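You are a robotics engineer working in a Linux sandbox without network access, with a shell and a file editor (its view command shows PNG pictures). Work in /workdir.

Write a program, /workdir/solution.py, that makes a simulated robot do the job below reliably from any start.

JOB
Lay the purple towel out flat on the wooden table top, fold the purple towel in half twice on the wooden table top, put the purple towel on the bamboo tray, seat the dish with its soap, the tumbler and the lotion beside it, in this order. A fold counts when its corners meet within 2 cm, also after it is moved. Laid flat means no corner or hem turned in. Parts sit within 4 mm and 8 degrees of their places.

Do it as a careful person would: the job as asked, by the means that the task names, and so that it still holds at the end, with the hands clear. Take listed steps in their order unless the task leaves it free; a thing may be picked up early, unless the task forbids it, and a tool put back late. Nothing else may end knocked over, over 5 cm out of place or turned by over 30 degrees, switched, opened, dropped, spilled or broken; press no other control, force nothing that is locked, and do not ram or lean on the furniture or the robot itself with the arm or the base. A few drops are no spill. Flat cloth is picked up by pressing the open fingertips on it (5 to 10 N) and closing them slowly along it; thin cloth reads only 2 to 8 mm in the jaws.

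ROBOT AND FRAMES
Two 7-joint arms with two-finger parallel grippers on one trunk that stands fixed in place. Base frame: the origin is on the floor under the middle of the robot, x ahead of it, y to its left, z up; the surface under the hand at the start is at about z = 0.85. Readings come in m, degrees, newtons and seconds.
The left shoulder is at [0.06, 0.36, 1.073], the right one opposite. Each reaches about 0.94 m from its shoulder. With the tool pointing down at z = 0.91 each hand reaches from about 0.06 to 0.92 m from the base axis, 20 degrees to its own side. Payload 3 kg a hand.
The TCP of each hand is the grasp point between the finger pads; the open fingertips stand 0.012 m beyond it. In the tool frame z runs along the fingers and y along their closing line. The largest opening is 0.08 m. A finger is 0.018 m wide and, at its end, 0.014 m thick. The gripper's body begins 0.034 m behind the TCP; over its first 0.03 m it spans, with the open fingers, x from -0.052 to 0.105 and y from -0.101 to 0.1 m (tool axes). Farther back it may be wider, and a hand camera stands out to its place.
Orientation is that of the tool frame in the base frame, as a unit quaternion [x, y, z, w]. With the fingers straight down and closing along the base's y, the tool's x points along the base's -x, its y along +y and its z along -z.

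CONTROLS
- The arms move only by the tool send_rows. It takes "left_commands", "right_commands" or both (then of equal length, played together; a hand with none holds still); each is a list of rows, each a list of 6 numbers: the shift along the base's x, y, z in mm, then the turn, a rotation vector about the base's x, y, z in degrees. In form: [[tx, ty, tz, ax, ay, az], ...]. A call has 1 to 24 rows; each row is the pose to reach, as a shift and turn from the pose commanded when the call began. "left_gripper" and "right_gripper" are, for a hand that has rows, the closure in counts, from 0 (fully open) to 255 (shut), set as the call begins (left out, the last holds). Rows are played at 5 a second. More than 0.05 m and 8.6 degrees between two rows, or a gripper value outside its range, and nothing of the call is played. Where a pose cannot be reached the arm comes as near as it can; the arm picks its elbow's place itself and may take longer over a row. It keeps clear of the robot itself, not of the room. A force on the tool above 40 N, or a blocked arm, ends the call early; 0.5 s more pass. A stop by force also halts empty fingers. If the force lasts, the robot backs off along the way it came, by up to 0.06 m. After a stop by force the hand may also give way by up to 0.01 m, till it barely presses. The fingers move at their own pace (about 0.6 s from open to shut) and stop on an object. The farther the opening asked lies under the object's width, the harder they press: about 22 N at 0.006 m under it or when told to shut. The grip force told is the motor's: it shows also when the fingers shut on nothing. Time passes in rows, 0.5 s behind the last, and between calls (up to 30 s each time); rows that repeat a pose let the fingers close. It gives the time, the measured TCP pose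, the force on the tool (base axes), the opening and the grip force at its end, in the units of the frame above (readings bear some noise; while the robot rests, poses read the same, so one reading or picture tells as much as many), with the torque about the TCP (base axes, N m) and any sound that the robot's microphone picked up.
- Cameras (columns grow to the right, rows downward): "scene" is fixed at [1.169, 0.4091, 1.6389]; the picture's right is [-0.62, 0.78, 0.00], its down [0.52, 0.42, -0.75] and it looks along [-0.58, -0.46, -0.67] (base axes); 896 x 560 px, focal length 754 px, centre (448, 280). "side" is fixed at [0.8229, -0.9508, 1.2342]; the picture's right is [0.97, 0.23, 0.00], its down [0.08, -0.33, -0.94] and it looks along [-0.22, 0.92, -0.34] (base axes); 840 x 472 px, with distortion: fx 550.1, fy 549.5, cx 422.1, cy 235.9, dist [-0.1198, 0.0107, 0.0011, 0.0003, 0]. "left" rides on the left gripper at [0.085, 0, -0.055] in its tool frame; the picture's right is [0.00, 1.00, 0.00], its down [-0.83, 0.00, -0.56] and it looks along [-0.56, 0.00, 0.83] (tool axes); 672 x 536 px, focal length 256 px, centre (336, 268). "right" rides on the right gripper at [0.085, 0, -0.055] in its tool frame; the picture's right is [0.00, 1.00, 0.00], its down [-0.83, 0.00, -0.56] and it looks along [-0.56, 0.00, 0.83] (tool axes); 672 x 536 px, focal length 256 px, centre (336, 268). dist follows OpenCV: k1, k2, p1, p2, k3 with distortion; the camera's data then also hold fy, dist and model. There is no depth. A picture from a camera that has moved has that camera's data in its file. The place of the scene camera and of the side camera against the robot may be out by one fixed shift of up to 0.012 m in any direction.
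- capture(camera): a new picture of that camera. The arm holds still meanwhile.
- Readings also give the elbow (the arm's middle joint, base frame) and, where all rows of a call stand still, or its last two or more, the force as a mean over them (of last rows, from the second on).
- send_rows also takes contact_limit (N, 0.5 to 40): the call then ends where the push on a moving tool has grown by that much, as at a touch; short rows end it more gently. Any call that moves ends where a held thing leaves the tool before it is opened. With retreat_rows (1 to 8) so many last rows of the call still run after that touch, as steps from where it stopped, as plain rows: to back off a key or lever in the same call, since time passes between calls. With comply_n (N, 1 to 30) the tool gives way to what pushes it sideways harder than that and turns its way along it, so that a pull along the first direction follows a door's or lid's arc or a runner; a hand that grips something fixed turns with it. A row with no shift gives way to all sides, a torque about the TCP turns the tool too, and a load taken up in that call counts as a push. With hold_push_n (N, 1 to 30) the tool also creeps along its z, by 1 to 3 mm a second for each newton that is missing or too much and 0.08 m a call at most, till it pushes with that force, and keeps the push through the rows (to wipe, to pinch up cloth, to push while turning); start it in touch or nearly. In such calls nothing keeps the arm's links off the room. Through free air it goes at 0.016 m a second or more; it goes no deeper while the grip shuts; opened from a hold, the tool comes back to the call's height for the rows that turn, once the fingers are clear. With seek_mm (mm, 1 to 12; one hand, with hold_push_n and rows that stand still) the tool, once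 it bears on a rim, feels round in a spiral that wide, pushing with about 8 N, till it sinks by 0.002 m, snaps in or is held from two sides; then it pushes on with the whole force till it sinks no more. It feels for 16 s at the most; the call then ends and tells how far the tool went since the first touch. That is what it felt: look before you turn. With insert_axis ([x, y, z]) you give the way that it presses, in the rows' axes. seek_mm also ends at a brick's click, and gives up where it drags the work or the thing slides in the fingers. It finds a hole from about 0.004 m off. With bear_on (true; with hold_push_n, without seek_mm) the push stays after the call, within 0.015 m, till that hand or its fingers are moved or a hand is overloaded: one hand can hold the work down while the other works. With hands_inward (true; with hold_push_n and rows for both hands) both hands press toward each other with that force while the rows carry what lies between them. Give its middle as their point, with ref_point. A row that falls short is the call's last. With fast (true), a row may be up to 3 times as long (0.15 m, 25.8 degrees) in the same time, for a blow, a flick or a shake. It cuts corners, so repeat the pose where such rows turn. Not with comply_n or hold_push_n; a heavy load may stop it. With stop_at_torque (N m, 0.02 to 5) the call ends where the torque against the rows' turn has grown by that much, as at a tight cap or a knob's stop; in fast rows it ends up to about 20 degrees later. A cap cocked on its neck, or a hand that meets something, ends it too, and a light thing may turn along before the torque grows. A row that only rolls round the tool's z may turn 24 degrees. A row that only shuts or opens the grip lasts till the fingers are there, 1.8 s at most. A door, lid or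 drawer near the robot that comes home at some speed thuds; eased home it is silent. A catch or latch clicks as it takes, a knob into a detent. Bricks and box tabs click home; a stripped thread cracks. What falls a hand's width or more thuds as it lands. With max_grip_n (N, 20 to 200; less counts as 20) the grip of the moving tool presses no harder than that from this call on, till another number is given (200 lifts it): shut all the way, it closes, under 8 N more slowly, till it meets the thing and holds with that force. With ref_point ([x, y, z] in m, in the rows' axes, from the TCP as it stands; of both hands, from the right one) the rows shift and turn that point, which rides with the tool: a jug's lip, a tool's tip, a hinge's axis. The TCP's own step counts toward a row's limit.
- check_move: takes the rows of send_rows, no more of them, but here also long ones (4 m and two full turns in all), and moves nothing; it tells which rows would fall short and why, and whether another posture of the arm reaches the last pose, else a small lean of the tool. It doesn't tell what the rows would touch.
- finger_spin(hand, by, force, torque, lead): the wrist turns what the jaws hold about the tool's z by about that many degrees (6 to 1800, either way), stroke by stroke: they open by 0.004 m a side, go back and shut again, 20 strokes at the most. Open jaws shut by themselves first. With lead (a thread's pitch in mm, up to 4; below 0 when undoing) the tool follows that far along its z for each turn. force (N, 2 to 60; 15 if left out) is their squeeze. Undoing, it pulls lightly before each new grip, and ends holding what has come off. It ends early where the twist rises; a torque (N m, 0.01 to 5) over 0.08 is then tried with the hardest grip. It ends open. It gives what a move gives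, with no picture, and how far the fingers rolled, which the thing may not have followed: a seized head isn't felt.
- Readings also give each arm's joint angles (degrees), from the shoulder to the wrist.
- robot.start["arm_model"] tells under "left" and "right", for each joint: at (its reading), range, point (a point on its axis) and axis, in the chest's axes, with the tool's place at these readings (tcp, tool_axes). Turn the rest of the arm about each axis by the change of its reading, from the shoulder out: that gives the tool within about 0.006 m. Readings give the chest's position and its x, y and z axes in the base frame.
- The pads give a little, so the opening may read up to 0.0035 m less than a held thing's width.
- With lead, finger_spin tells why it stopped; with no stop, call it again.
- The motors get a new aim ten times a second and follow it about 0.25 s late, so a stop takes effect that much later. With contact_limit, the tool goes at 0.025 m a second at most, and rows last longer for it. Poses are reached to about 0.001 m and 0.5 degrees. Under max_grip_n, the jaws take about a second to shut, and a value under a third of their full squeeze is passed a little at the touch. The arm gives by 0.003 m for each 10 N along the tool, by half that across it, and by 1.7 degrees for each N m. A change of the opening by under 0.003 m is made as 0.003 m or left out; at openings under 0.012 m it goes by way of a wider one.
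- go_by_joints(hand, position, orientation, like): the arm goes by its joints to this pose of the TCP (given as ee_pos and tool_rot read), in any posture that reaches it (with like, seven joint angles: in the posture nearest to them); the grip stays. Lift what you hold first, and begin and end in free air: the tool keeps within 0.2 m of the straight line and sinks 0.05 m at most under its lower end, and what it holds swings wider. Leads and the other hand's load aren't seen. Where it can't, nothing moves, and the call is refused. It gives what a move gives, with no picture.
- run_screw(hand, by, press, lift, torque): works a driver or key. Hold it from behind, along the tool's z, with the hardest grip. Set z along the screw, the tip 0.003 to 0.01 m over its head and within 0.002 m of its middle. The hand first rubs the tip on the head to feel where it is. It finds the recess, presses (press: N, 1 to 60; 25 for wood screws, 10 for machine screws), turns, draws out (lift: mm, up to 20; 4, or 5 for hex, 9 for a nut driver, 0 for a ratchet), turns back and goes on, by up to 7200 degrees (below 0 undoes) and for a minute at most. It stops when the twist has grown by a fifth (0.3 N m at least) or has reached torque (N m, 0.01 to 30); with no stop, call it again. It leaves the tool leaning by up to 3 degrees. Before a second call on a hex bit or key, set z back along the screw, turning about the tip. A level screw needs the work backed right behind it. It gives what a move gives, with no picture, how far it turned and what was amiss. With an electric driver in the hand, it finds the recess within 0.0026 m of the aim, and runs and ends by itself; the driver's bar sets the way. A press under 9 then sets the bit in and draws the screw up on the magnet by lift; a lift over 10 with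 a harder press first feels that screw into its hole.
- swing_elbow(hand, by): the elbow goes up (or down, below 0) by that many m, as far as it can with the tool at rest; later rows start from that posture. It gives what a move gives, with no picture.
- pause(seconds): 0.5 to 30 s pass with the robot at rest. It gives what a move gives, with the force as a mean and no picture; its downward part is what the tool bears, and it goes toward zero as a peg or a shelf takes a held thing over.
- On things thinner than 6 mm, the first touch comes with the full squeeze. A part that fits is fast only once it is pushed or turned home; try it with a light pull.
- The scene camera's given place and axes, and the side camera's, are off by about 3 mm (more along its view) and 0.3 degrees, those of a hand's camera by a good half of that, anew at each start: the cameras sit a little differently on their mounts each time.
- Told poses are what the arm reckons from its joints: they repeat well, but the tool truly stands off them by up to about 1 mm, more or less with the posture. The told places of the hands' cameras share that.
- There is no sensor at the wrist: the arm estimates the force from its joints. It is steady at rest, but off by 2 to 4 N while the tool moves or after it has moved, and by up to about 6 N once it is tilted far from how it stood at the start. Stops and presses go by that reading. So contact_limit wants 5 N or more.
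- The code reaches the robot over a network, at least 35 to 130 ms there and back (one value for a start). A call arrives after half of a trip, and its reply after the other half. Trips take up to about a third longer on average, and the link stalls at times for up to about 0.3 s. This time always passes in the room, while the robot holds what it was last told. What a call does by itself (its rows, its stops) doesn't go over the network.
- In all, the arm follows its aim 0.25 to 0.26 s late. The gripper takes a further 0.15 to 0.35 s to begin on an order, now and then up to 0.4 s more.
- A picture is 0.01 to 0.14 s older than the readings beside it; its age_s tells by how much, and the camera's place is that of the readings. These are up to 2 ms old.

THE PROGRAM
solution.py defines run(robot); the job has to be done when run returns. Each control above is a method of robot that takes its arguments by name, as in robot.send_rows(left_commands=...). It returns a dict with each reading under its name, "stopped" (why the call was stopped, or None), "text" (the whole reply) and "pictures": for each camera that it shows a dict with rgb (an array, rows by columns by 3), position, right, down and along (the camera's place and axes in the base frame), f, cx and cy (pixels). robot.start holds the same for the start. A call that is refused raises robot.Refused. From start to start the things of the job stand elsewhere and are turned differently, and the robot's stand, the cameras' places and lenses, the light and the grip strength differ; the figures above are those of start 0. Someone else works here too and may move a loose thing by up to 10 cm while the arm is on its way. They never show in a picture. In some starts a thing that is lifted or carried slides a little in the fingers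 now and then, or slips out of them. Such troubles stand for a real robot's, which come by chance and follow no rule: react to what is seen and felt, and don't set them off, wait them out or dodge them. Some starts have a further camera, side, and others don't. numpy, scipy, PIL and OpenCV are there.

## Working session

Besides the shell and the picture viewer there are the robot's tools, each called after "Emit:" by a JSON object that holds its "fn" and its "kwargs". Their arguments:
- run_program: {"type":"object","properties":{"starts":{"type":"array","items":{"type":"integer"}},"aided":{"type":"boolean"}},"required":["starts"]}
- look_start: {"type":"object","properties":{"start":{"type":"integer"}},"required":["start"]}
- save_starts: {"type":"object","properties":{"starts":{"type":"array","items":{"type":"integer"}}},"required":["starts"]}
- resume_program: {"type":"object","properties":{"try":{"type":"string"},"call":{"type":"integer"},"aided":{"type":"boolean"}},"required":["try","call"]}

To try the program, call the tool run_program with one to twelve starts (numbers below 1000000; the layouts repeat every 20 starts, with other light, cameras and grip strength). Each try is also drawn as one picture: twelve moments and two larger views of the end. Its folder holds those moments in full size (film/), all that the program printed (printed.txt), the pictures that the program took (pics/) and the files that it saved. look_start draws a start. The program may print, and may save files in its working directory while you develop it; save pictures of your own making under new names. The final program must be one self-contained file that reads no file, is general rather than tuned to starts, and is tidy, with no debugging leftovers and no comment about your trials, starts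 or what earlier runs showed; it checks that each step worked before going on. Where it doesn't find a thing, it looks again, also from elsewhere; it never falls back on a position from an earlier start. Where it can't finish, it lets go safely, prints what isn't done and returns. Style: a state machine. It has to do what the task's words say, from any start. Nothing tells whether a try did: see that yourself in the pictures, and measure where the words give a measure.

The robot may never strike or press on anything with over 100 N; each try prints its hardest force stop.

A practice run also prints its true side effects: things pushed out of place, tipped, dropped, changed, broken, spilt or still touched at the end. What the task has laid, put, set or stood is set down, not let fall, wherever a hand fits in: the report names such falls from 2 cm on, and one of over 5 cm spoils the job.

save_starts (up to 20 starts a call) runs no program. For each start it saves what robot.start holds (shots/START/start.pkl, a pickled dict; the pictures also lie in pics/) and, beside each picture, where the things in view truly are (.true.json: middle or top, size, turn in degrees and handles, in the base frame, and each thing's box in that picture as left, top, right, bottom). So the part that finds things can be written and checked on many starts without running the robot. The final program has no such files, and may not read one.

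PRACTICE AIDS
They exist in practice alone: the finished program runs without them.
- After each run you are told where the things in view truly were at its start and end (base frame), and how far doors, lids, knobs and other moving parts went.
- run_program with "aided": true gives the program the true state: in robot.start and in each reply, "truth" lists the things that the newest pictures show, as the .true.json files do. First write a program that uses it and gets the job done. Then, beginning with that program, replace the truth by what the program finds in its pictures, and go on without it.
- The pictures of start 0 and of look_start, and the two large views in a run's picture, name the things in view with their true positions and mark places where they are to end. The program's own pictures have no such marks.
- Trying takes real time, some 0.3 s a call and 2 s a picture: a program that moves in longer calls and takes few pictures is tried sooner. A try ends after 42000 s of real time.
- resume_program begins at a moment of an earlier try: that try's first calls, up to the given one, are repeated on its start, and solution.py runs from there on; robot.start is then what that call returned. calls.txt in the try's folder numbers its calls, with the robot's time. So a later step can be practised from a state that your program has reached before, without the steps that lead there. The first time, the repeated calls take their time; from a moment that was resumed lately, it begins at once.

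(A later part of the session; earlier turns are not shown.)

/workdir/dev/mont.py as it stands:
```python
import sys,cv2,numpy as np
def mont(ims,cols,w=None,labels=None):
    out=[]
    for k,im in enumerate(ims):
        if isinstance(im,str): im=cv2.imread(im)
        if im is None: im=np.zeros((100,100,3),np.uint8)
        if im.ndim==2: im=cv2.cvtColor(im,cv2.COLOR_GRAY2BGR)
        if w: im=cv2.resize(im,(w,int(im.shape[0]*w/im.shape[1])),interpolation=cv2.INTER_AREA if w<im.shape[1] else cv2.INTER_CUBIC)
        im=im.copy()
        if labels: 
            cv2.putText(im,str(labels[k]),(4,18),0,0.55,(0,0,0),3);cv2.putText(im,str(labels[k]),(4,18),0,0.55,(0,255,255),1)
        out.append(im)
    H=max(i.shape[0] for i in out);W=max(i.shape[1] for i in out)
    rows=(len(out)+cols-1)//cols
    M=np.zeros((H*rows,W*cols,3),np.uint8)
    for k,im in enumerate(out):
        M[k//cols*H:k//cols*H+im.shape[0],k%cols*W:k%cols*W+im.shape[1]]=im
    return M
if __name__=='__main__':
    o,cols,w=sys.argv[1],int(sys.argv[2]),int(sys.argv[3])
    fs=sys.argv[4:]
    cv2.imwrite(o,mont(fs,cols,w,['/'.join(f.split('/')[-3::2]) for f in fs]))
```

View /tmp/m1.png

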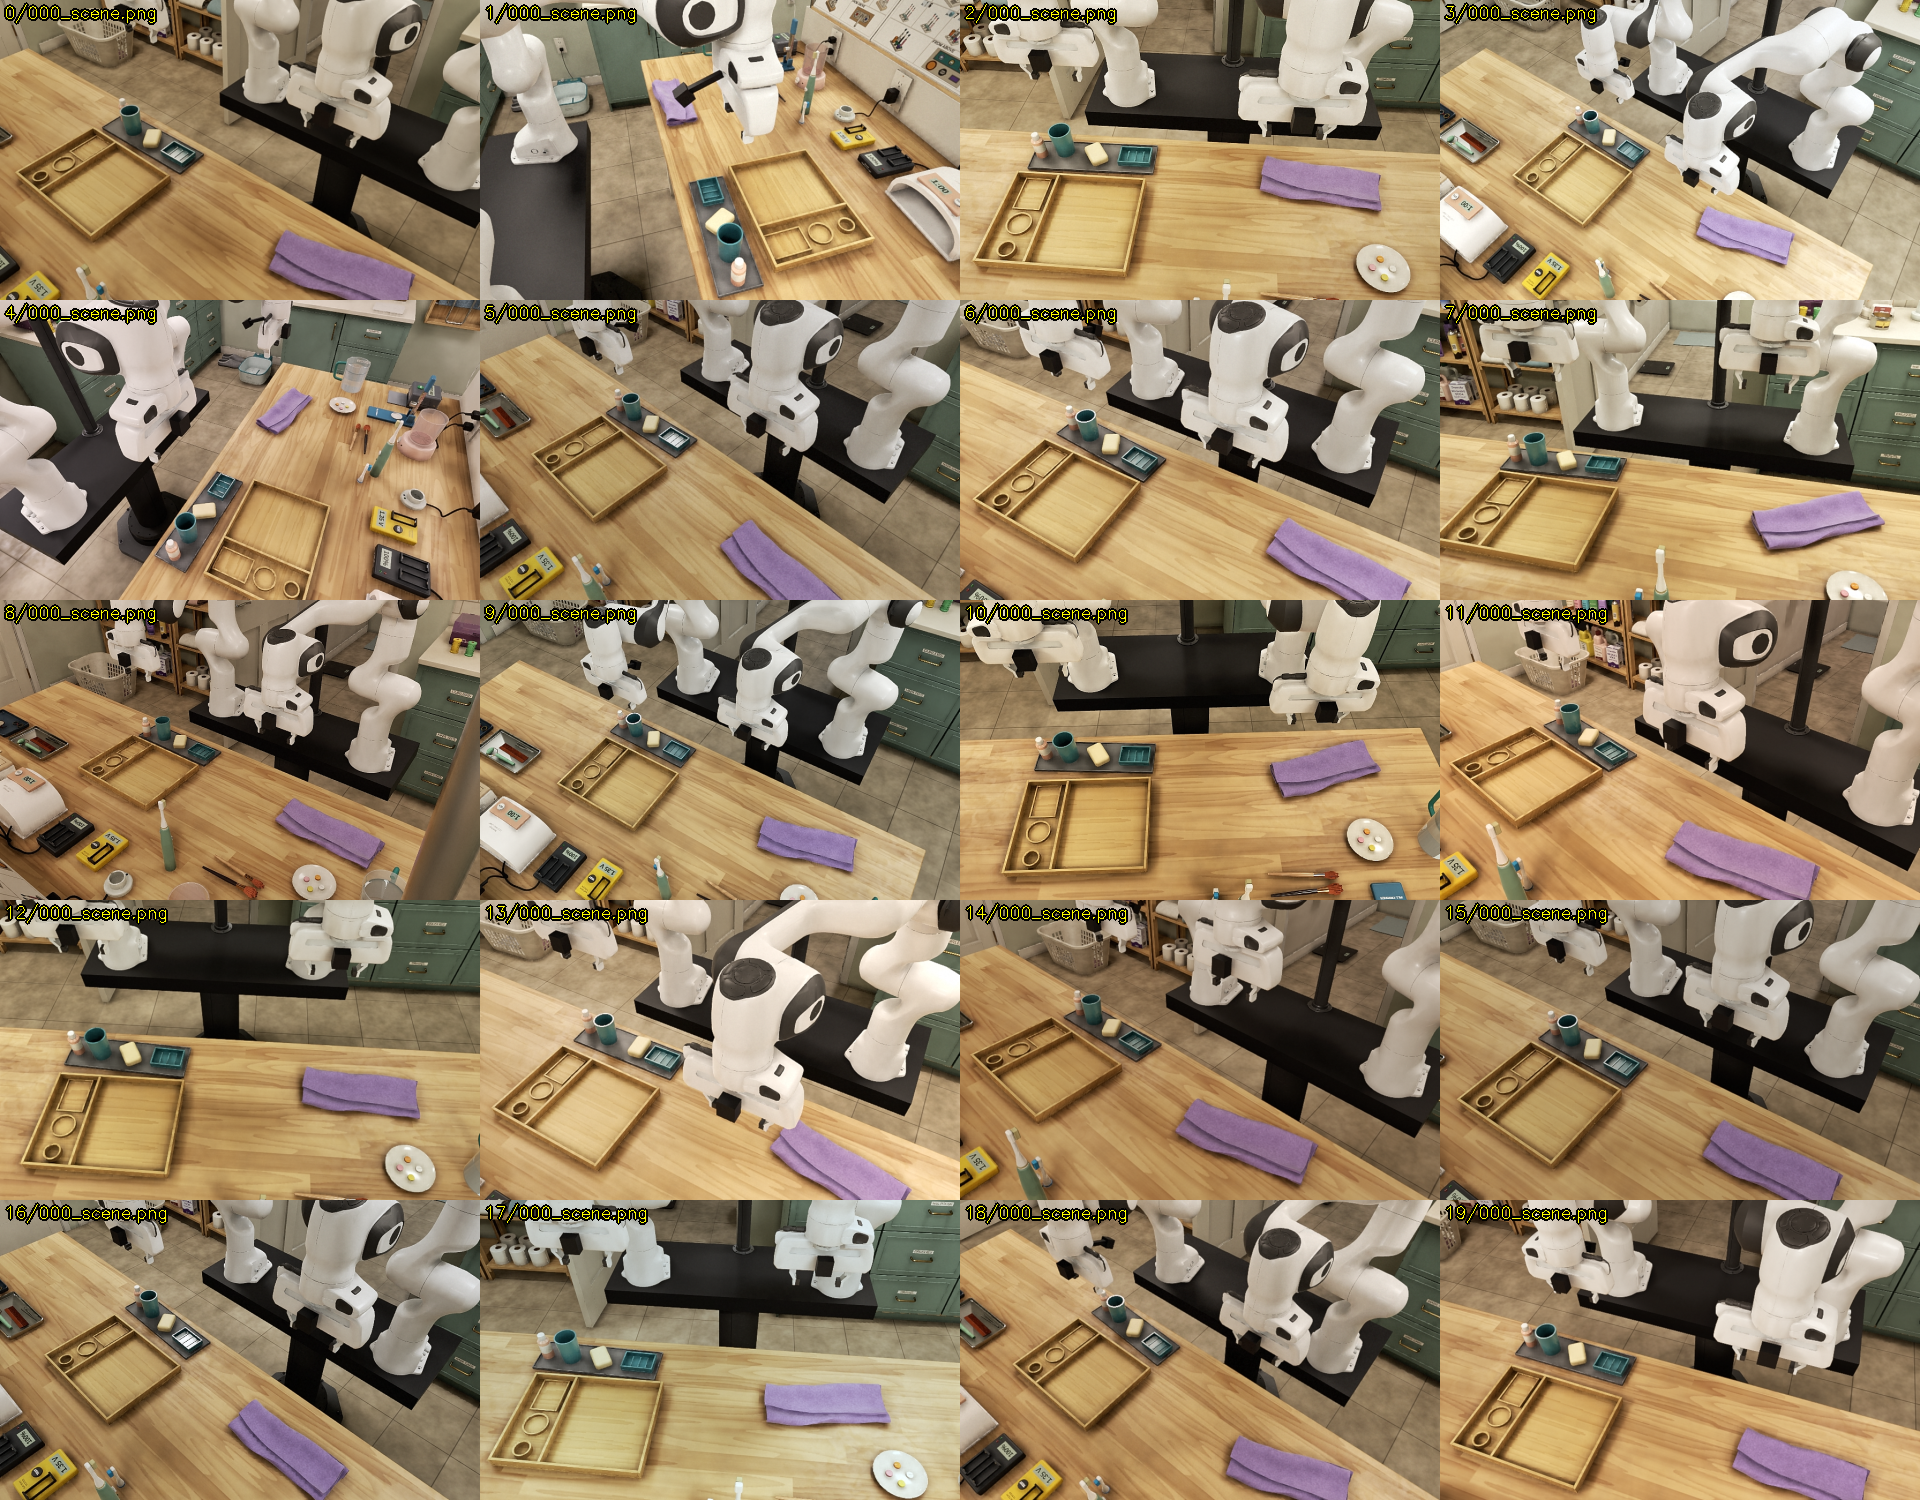

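View /tmp/m2.png

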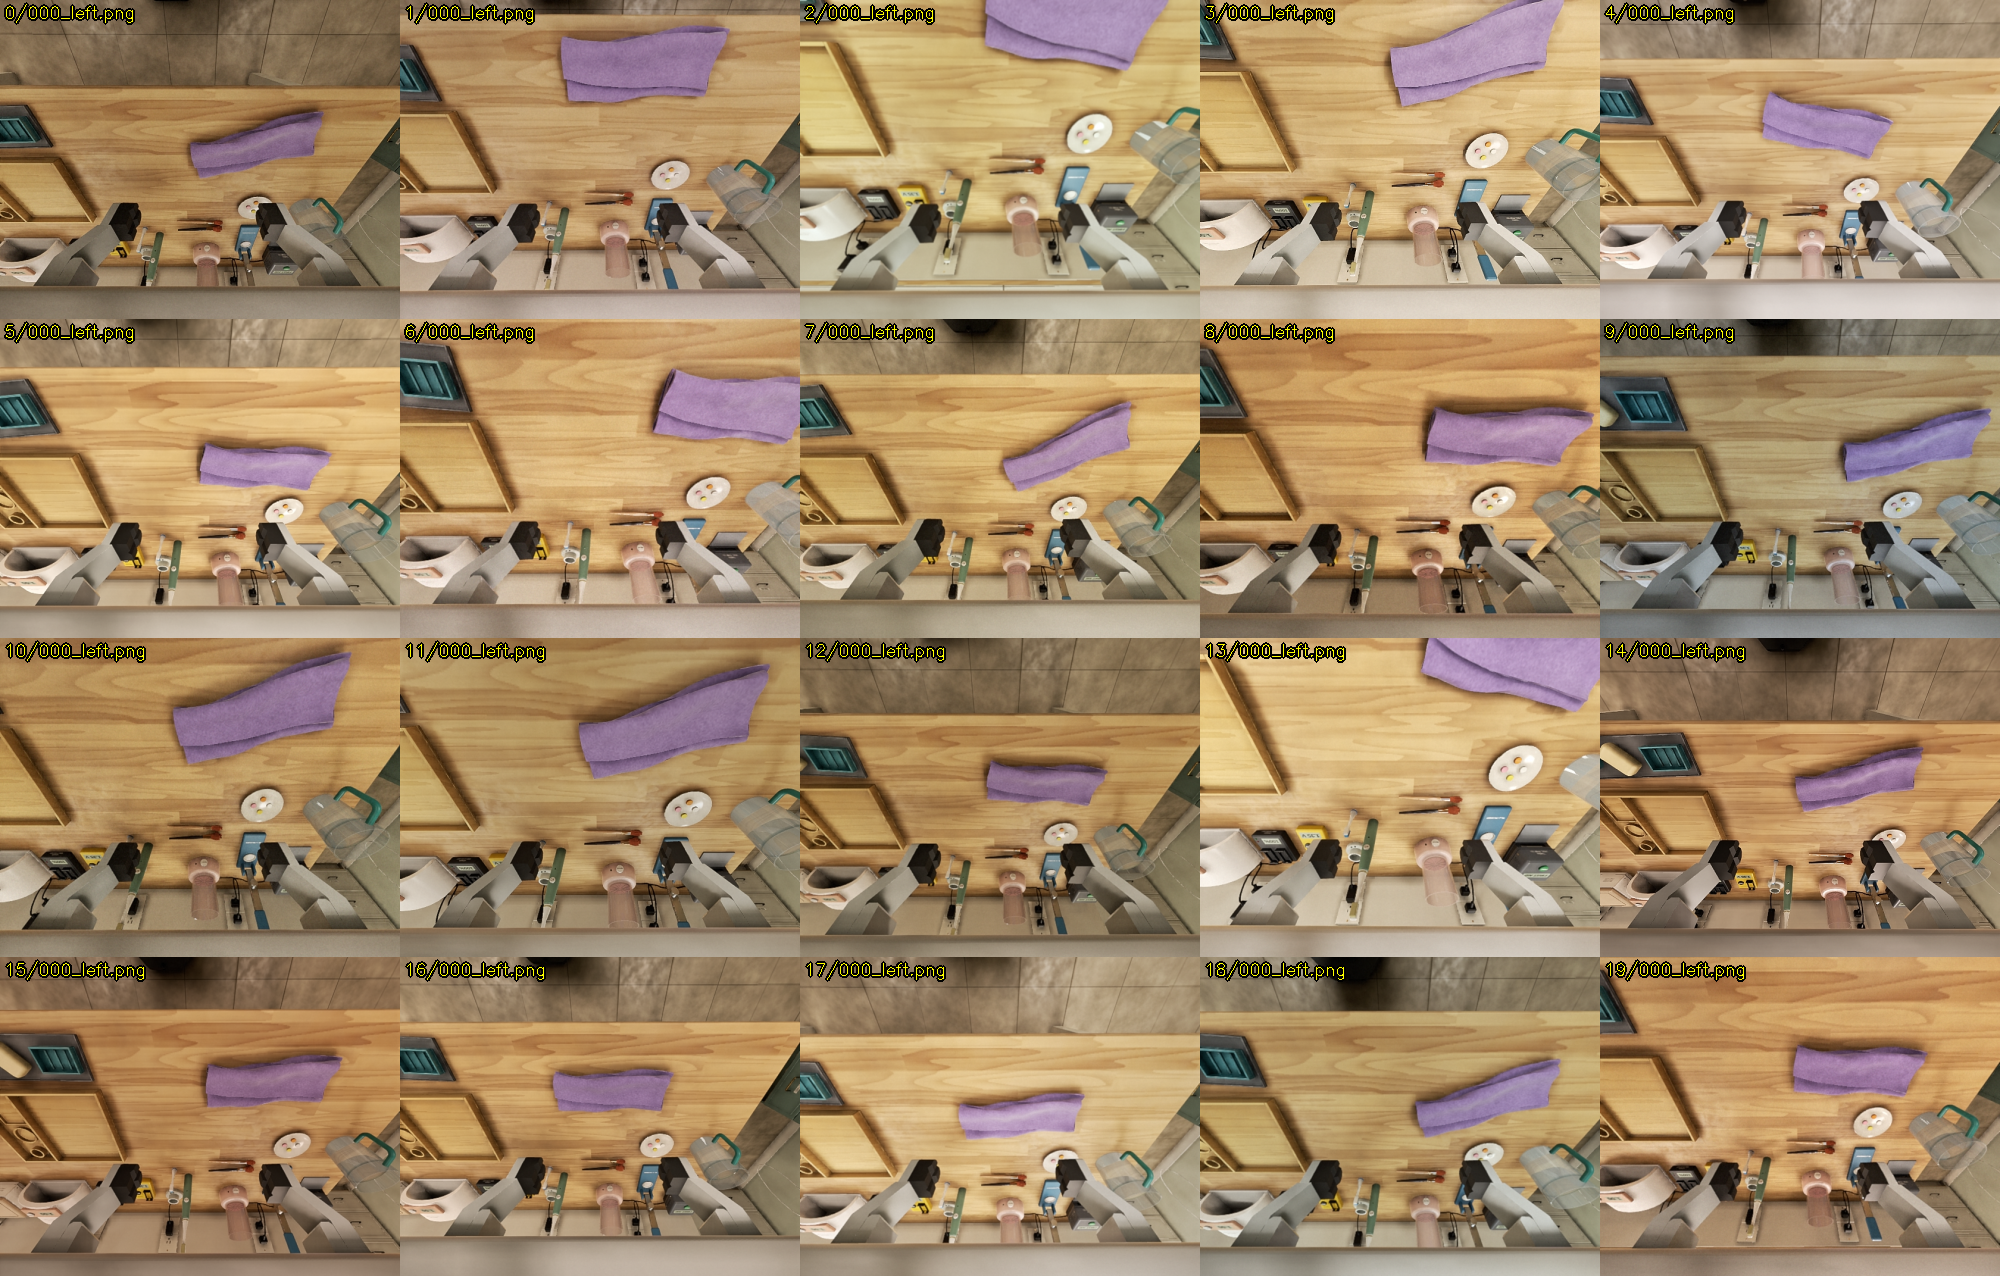

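View /tmp/m3.png

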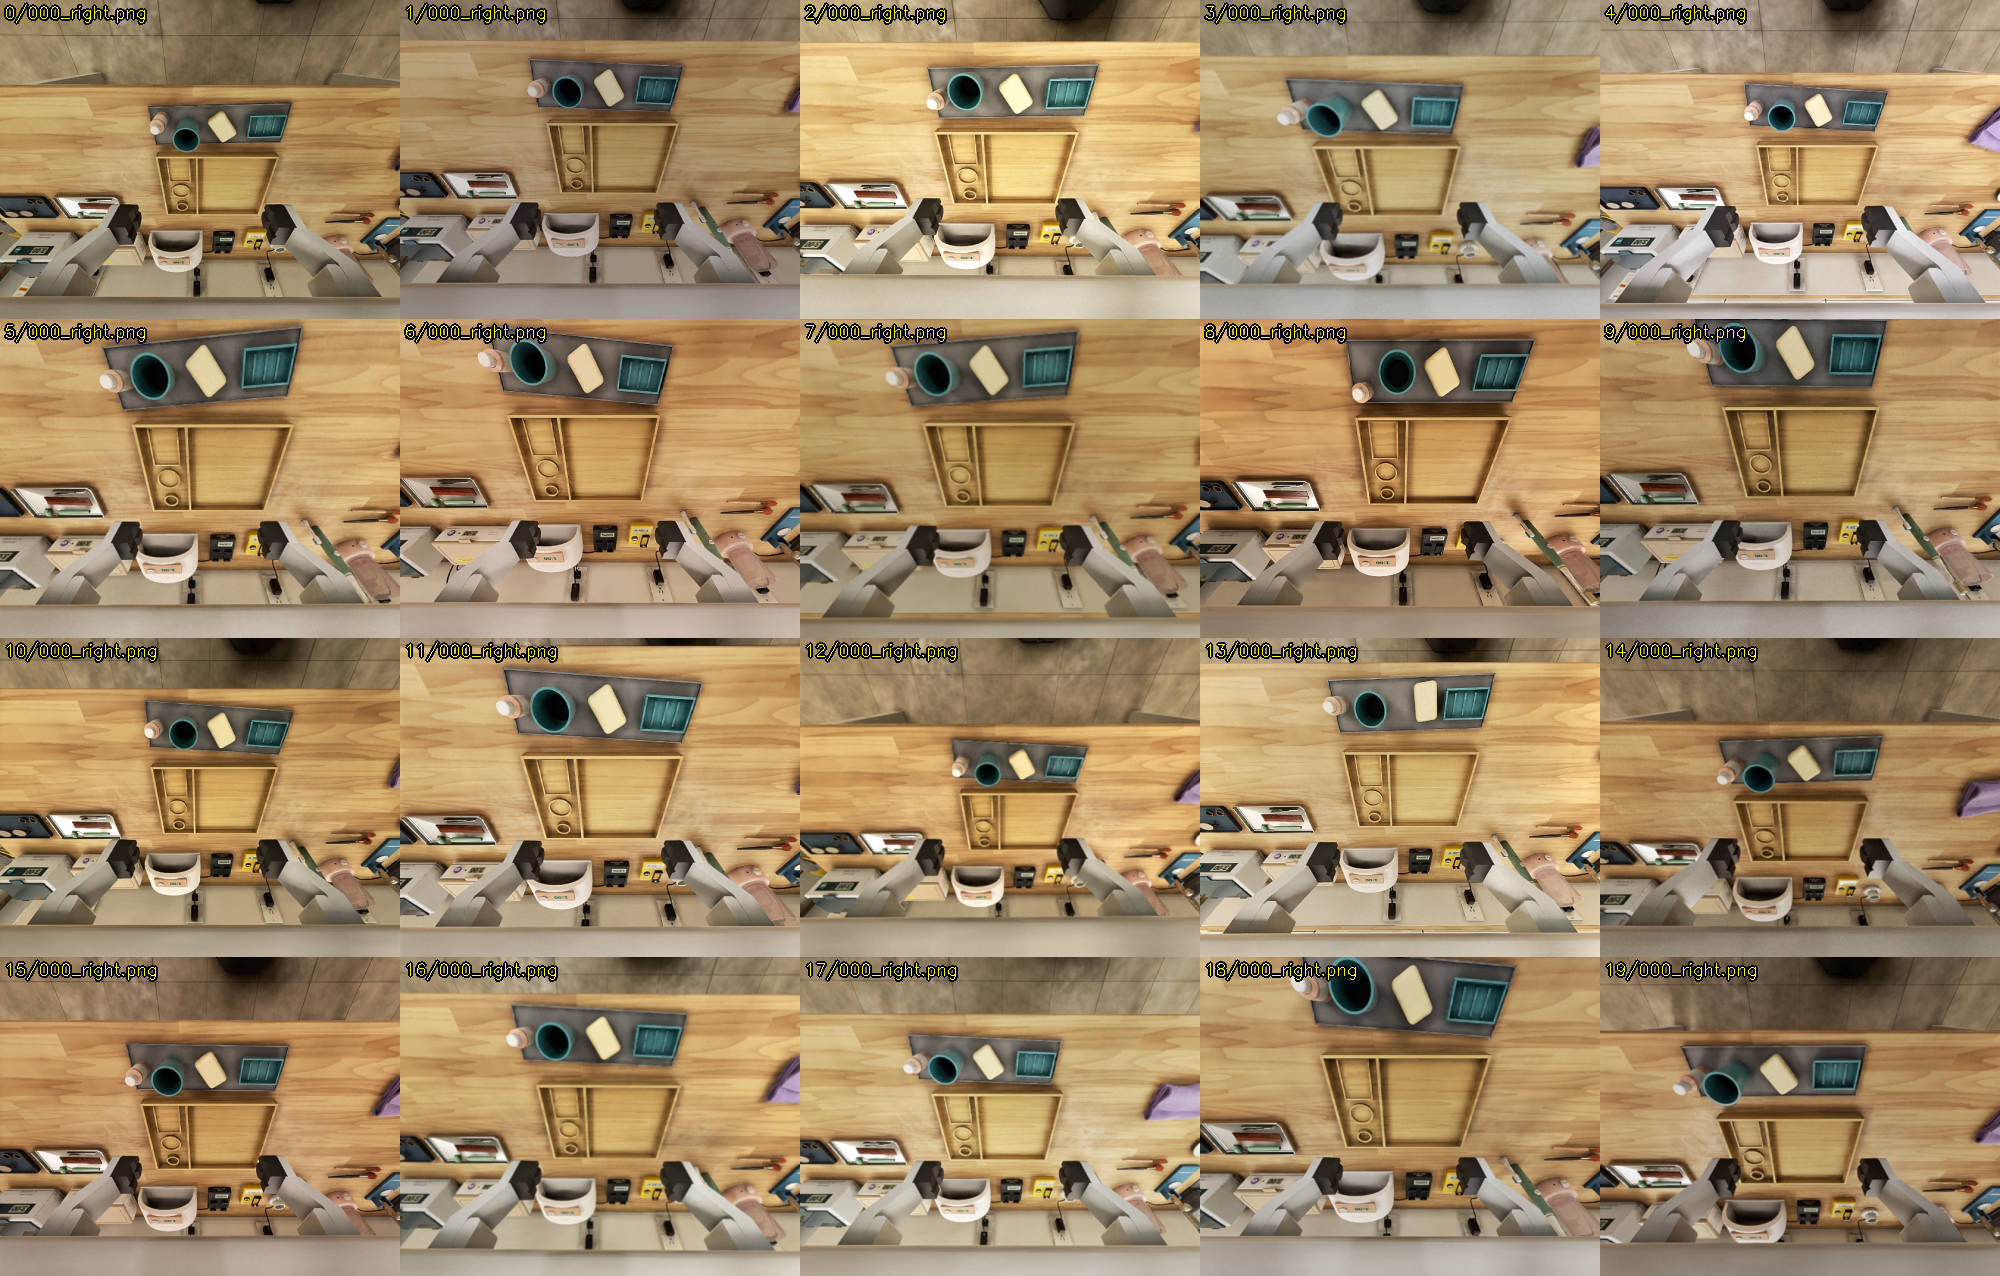

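```bash
cd /workdir; cat > dev/base.py <<'E'
import math, time, json
import numpy as np, cv2
from scipy.spatial.transform import Rotation as Rot

DOWN = Rot.from_quat([0, 1, 0, 0])
def tool(yaw=0., pitch=0., roll=0.):
    """yaw about base z; pitch>0 leans the fingers toward the yawed +x; roll>0 toward the yawed +y."""
    return Rot.from_euler('z', yaw, degrees=True) * Rot.from_euler('y', -pitch, degrees=True) * Rot.from_euler('x', roll, degrees=True) * DOWN

class Arms:
    def __init__(s, robot):
        s.robot = robot; s.r = robot.start
        s.p = {h: np.array(s.r[h + '_ee_pos'], float) for h in ('left', 'right')}
        s.R = {h: Rot.from_quat(s.r[h + '_tool_rot']) for h in ('left', 'right')}
    def pos(s, h): return np.array(s.r[h + '_ee_pos'], float)
    def rot(s, h): return Rot.from_quat(s.r[h + '_tool_rot'])
    def sync(s, h): s.p[h] = s.pos(h); s.R[h] = s.rot(h)
    def show(s, tag=''):
        r = s.r
        print(tag, 't=%.1f' % r['time'], r['stopped'], *['%s p%s F%s o%.4f g%.0f' % (h[0], r[h + '_ee_pos'], r[h + '_wrist_force'], r[h + '_opening'], r[h + '_grasp_force']) for h in ('left', 'right')], 'real %.0f' % (time.time() % 10000), flush=True)
    def play(s, paths, grip=None, **kw):
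        n = max(len(v) for v in paths.values())
        paths = {h: v + [v[-1]] * (n - len(v)) for h, v in paths.items()}
        k = math.ceil(n / 24); m = math.ceil(n / k)
        for i in range(0, n, m):
            a = dict(kw)
            for h, v in paths.items():
                a[h + '_commands'] = [[float(x) for x in np.r_[(p - s.p[h]) * 1000, (R * s.R[h].inv()).as_rotvec(degrees=True)]] for p, R in v[i:i + m]]
                if grip and h in grip: a[h + '_gripper'] = int(grip[h])
            s.r = s.robot.send_rows(**a)
            for h, v in paths.items():
                s.p[h], s.R[h] = v[i:i + m][-1]; s.p[h] = np.array(s.p[h], float)
            if s.r['stopped'] or 'hold_push_n' in kw:
                for h in paths: s.p[h] = s.pos(h)
            if s.r['stopped']: break
        return s.r
    def go(s, step=0.04, turn=7., grip=None, hold=0, left=None, right=None, **kw):
        goals = {h: g for h, g in (('left', left), ('right', right)) if g is not None}
        n = 1; G = {}
        for h, (p, R) in goals.items():
            p = s.p[h] if p is None else np.array(p, float); R = s.R[h] if R is None else R
            w = (R * s.R[h].inv()).as_rotvec(); G[h] = (p, w)
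            n = max(n, math.ceil(np.linalg.norm(p - s.p[h]) / step - 1e-6), math.ceil(np.degrees(np.linalg.norm(w)) / turn - 1e-6))
        ts = [(i + 1) / n for i in range(n)] + [1] * hold
        return s.play({h: [(s.p[h] + (p - s.p[h]) * t, Rot.from_rotvec(w * t) * s.R[h]) for t in ts] for h, (p, w) in G.items()}, grip, **kw)
    def cap(s, cam):
        r = s.robot.capture(camera=cam)
        s.last = r
        return r['pictures'][cam]
def truth(r, name):
    for t in r.get('truth', []):
        if t['name'] == name: return t
E
cat > dev/p1.py <<'E'
def run(robot):
    A = Arms(robot); A.show()
    t = truth(robot.start, 'purple towel'); c = np.array(t['centre']); b = np.array(truth(robot.start, 'bamboo guest tray')['centre'])
    r = A.go(left=(c + [0.10, 0, 0.22], tool(0, -33)), right=(b + [0.0, 0, 0.24], tool(0, -33))); A.show()
    print(r['text'], list(r), list(r.get('pictures', {})))
    A.cap('left'); print(A.last['text'], list(A.last)); A.cap('right'); A.show()
    A.go(left=(c + [0.02, -0.12, 0.07], tool(90, 10)), right=(b + [0.1, -0.1, 0.12], tool(0, -33))); A.show()
    A.cap('left'); A.cap('right')
    A.go(left=(c + [0.0, 0, 0.15], tool(0, 0)), right=(b + [-0.1, 0, 0.16], tool(0, -33))); A.show()
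    A.go(left=(c + [-0.02, 0.12, 0.07], tool(-90, 10))); A.show()
    A.cap('left'); A.cap('right'); A.show()
    print(A.r['text'])
E
cat dev/base.py dev/p1.py > solution.py
```

```text
(no output)
```

Emit:
{"fn": "run_program", "kwargs": {"starts": [1], "aided": true}}

```text
start 1: the program ran to its end; ended at 12 s after 10 calls; force stops 0; side effects: none; picture: runs/002_start1/film.png
truly, at the start (base frame, m): purple towel middle [0.501, 0.351, 0.862], its own corners [[0.514, 0.209, 0.853], [0.521, 0.206, 0.871], [0.54, 0.489, 0.878], [0.466, 0.497, 0.853]], 31% lying open; wooden table top top [0.835, -0.15, 0.85], turned -90.0 degrees; bamboo tray top [0.715, -0.166, 0.856], turned -90.0 degrees; ribbed soap dish middle [0.516, -0.126, 0.864], turned -2.0 degrees; guest soap middle [0.513, -0.23, 0.867], turned -57.0 degrees; teal tumbler middle [0.51, -0.312, 0.894], turned -92.0 degrees; guest lotion bottle middle [0.508, -0.378, 0.894], turned -92.0 degrees; guest goods tray middle [0.512, -0.238, 0.854], turned -92.0 degrees; bamboo guest tray middle [0.715, -0.22, 0.863], turned -90.0 degrees; pink tablet middle [0.78, 0.464, 0.857], turned 90.0 degrees; orange tablet middle [0.759, 0.485, 0.857], turned 90.0 degrees; worn brush head middle [0.948, 0.15, 1.043], turned -90.0 degrees; foundation brush middle [0.86, 0.307, 0.857], turned 87.0 degrees; tablet dish middle [0.78, 0.485, 0.857], turned 90.0 degrees; yellow tablet middle [0.801, 0.485, 0.857], turned 90.0 degrees; white tablet middle [0.78, 0.506, 0.857], turned 90.0 degrees
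truly, at the end (base frame, m): purple towel middle [0.501, 0.351, 0.862], its own corners [[0.514, 0.209, 0.853], [0.521, 0.206, 0.871], [0.54, 0.489, 0.878], [0.466, 0.497, 0.853]], 31% lying open; wooden table top top [0.835, -0.15, 0.85], turned -90.0 degrees; bamboo tray top [0.715, -0.166, 0.856], turned -90.0 degrees; ribbed soap dish middle [0.516, -0.126, 0.864], turned -2.0 degrees; guest soap middle [0.513, -0.23, 0.867], turned -57.0 degrees; teal tumbler middle [0.51, -0.312, 0.894], turned -92.0 degrees; guest lotion bottle middle [0.508, -0.378, 0.894], turned -92.0 degrees; water jug middle [0.767, 0.65, 0.915], turned -180.0 degrees; orange tablet middle [0.759, 0.485, 0.857], turned 90.0 degrees; guest goods tray middle [0.512, -0.238, 0.854], turned -92.0 degrees; white tablet middle [0.78, 0.506, 0.857], turned 90.0 degrees; tablet dish middle [0.78, 0.485, 0.857], turned 90.0 degrees; pink tablet middle [0.78, 0.464, 0.857], turned 90.0 degrees; yellow tablet middle [0.801, 0.485, 0.857], turned 90.0 degrees; bamboo guest tray middle [0.715, -0.22, 0.863], turned -90.0 degrees
 50.0, 6.2, 34.2, 1.8, 124.1, 13.6]
right_elbow: [0.351, -0.3109, 1.2129]
right hand out of reach, approached as far as the arm can: row 5 (row 5: the arm is stretched; short by 0.024 m and 4.0 degrees)
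left joints allow a turn about the tool's z of: [220.0, -120.0]
right joints allow a turn about the tool's z of: [110.0, -230.0]
chest position: [-0.0003, -0.0001, 1.0729]
chest axes: [[1.0, 0.0, 0.0002], [0.0, 1.0, 0.0001], [-0.0002, -0.0001, 1.0]] ['stopped', 'text', 'time', 'left_ee_pos', 'left_tool_rot', 'left_wrist_force', 'left_torque', 'left_opening', 'left_grasp_force', 'left_joint angles', 'left_elbow', 'right_ee_pos', 'right_tool_rot', 'right_wrist_force', 'right_torque', 'right_opening', 'right_grasp_force', 'right_joint angles', 'right_elbow', 'right hand out of reach, approached as far as the arm can', "left joints allow a turn about the tool's z of", "right joints allow a turn about the tool's z of", 'chest position', 'chest axes', 'truth', 'pictures'] []
taken ['stopped', 'text', 'taken', 'truth', 'pictures']
 t=2.0 None l p[0.6002, 0.3507, 1.0817] F[0.2, -0.5, 1.3] o0.0801 g0 r p[0.6936, -0.2244, 1.1118] F[2.0, 0.3, 0.1] o0.0801 g0 real 8261
 t=3.3 None l p[0.5892, 0.3336, 1.0613] F[0.6, 0.0, 1.3] o0.0801 g0 r p[0.6985, -0.2319, 1.1033] F[1.3, 0.4, -0.6] o0.0801 g0 real 8267
 t=8.3 None l p[0.5695, 0.4534, 1.1404] F[1.4, 0.3, 2.1] o0.0801 g0 r p[0.4985, -0.132, 1.1433] F[2.4, 2.0, 0.3] o0.0801 g0 real 8290
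 t=11.4 None l p[0.5494, 0.5736, 1.0607] F[-2.5, 1.5, 1.5] o0.0801 g0 r p[0.4982, -0.1322, 1.1432] F[1.1, 1.6, 0.2] o0.0801 g0 real 8304
 t=11.4 None l p[0.5494, 0.5736, 1.0607] F[-2.5, 1.5, 1.5] o0.0801 g0 r p[0.4982, -0.1322, 1.1432] F[1.1, 1.6, 0.2] o0.0801 g0 real 8307
time: 11.4
left_ee_pos: [0.5494, 0.5736, 1.0607]
left_tool_rot: [0.964, 0.111, 0.242, 0.01]
left_wrist_force: [-2.5, 1.5, 1.5]
left_torque: [0.15, -0.03, 0.12]
left_opening: 0.0801
left_grasp_force: 0.0
left_joint angles: [16.3, -14.4, -40.9, 142.4, 1.8, 22.3, -194.3]
left_elbow: [0.0578, 0.417, 1.3949]
right_ee_pos: [0.4982, -0.1322, 1.1432]
right_tool_rot: [0.001, 0.968, 0.001, -0.25]
right_wrist_force: [1.1, 1.6, 0.2]
right_torque: [-0.24, 0.26, 0.01]
right_opening: 0.0801
right_grasp_force: 0.1
right_joint angles: [-48.4, 43.5, 94.7, 97.9, -20.5, 105.5, 53.1]
right_elbow: [0.263, -0.464, 1.3069]
left joints allow a turn about the tool's z of: [60.0, -330.0]
chest position: [-0.0002, -0.0, 1.0729]
chest axes: [[1.0, 0.0, 0.0001], [0.0, 1.0, 0.0], [-0.0001, 0.0, 1.0]]
```

```bash
cd /workdir; ls -R runs/002_start1; cat runs/002_start1/calls.txt | cut -c1-400; head -30 runs/002_start1/printed.txt
```

```text
runs/002_start1:
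calls.txt
film
film.png
pics
printed.txt
solution.py

runs/002_start1/film:
00_0s.png
01_0s.png
02_0s.png
03_8s.png
04_8s.png
05_8s.png
06_8s.png
07_8s.png
08_8s.png
09_12s.png
10_12s.png
11_12s.png

runs/002_start1/pics:
000_left.json
000_left.png
000_right.json
000_right.png
000_scene.json
000_scene.png
000_side.json
000_side.png
002_left.json
002_left.png
003_right.json
003_right.png
005_left.json
005_left.png
006_right.json
006_right.png
010_left.json
010_left.png
011_right.json
011_right.png
1 2.0 s send_rows
2 2.1 s capture
3 2.1 s capture
4 3.3 s send_rows
5 3.3 s capture
6 3.4 s capture
7 8.3 s send_rows
8 11.4 s send_rows
9 11.5 s capture
10 11.5 s capture
 t=0.0 None l p[0.5688, 0.2737, 1.1535] F[0.0, -0.1, 0.0] o0.0801 g0 r p[0.5389, -0.2524, 1.184] F[0.0, -0.1, 0.0] o0.0801 g0 real 8250
 t=2.0 None l p[0.6002, 0.3507, 1.0817] F[0.2, -0.5, 1.3] o0.0801 g0 r p[0.6936, -0.2244, 1.1118] F[2.0, 0.3, 0.1] o0.0801 g0 real 8258
time: 2.0
left_ee_pos: [0.6002, 0.3507, 1.0817]
left_tool_rot: [0.001, 0.959, 0.0, -0.284]
left_wrist_force: [0.2, -0.5, 1.3]
left_torque: [0.15, 0.07, -0.27]
left_opening: 0.0801
left_grasp_force: 0.1
left_joint angles: [0.5, 20.6, 0.4, 86.9, 0.3, 105.5, 0.7]
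left_elbow: [0.248, 0.358, 1.34]
right_ee_pos: [0.6936, -0.2244, 1.1118]
right_tool_rot: [0.001, 0.968, 0.0, -0.25]
right_wrist_force: [2.0, 0.3, 0.1]
right_torque: [-0.1, 0.35, 0.14]
right_opening: 0.0801
right_grasp_force: 0.0
right_joint angles: [7.7, 50.0, 6.2, 34.2, 1.8, 124.1, 13.6]
right_elbow: [0.351, -0.3109, 1.2129]
right hand out of reach, approached as far as the arm can: row 5 (row 5: the arm is stretched; short by 0.024 m and 4.0 degrees)
left joints allow a turn about the tool's z of: [220.0, -120.0]
right joints allow a turn about the tool's z of: [110.0, -230.0]
chest position: [-0.0003, -0.0001, 1.0729]
chest axes: [[1.0, 0.0, 0.0002], [0.0, 1.0, 0.0001], [-0.0002, -0.0001, 1.0]] ['stopped', 'text', 'time', 'left_ee_pos', 'left_tool_rot', 'left_wrist_force', 'left_torque', 'left_opening', 'left_grasp_force', 'left_joint angles', 'left_elbow', 'right_ee_pos', 'right_tool_rot', 'right_wrist_force', 'right_torque', 'right_opening', 'right_grasp_force', 'right_joint angles', 'right_elbow', 'right hand out of reach, approached as far as the arm can', "left joints allow a turn about the tool's z of", "right joints allow a turn about the tool's z of", 'chest position', 'chest axes', 'truth', 'pictures'] []
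taken ['stopped', 'text', 'taken', 'truth', 'pictures']
 t=2.0 None l p[0.6002, 0.3507, 1.0817] F[0.2, -0.5, 1.3] o0.0801 g0 r p[0.6936, -0.2244, 1.1118] F[2.0, 0.3, 0.1] o0.0801 g0 real 8261
 t=3.3 None l p[0.5892, 0.3336, 1.0613] F[0.6, 0.0, 1.3] o0.0801 g0 r p[0.6985, -0.2319, 1.1033] F[1.3, 0.4, -0.6] o0.0801 g0 real 8267
 t=8.3 None l p[0.5695, 0.4534, 1.1404] F[1.4, 0.3, 2.1] o0.0801 g0 r p[0.4985, -0.132, 1.1433] F[2.4, 2.0, 0.3] o0.0801 g0 real 8290
 t=11.4 None l p[0.5494, 0.5736, 1.0607] F[-2.5, 1.5, 1.5] o0.0801 g0 r p[0.4982, -0.1322, 1.1432] F[1.1, 1.6, 0.2] o0.0801 g0 real 8304
 t=11.4 None l p[0.5494, 0.5736, 1.0607] F[-2.5, 1.5, 1.5] o0.0801 g0 r p[0.4982, -0.1322, 1.1432] F[1.1, 1.6, 0.2] o0.0801 g0 real 8307
```

View /workdir/runs/002_start1/film.png

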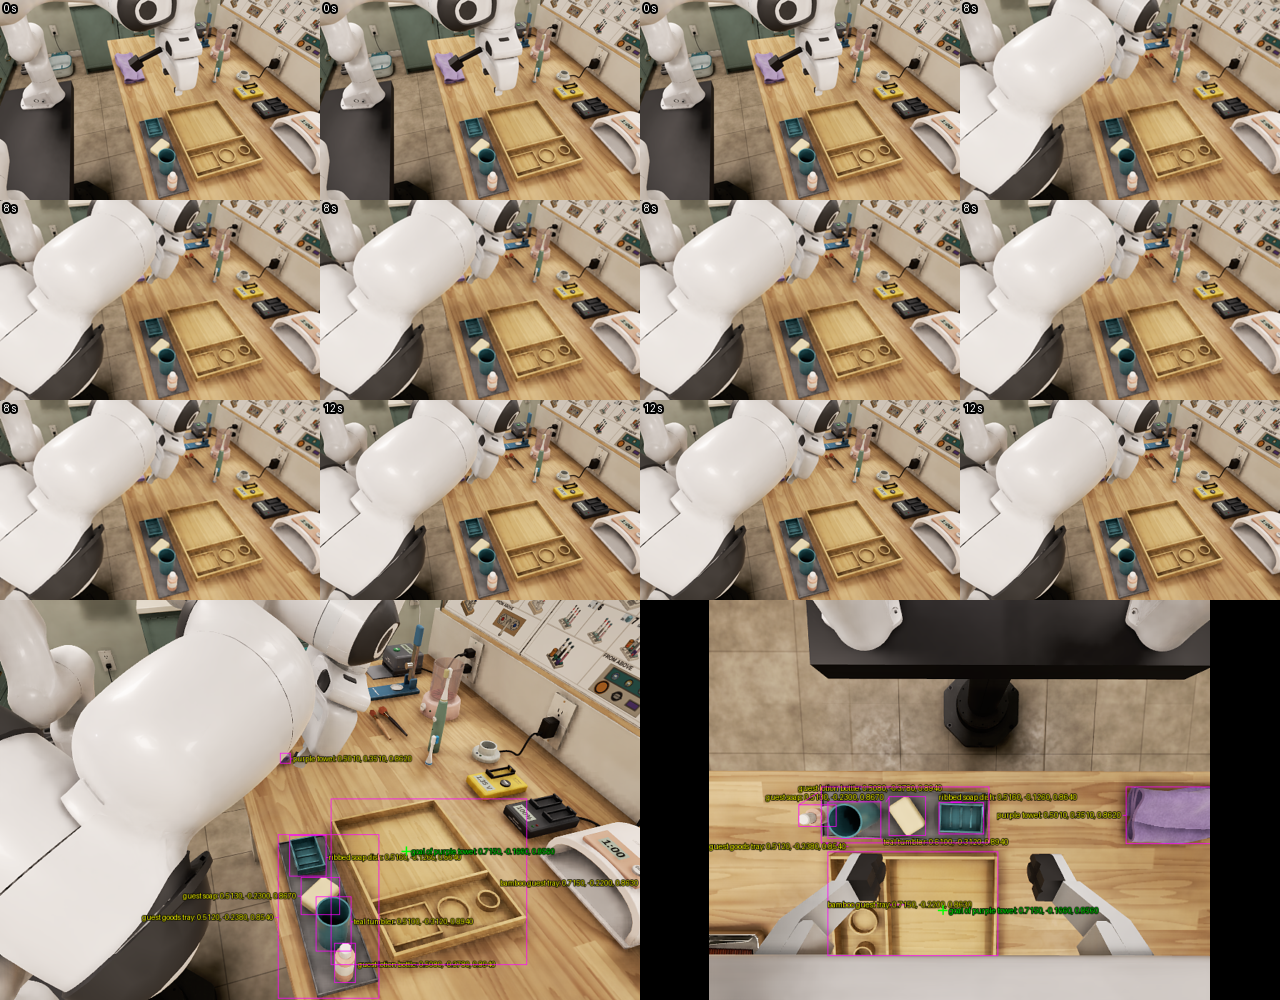

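```bash
cd /workdir; python3 dev/mont.py /tmp/m1.png 2 900 runs/002_start1/pics/{002_left,003_right,010_left,011_right}.png
```

```text
(no output)
```

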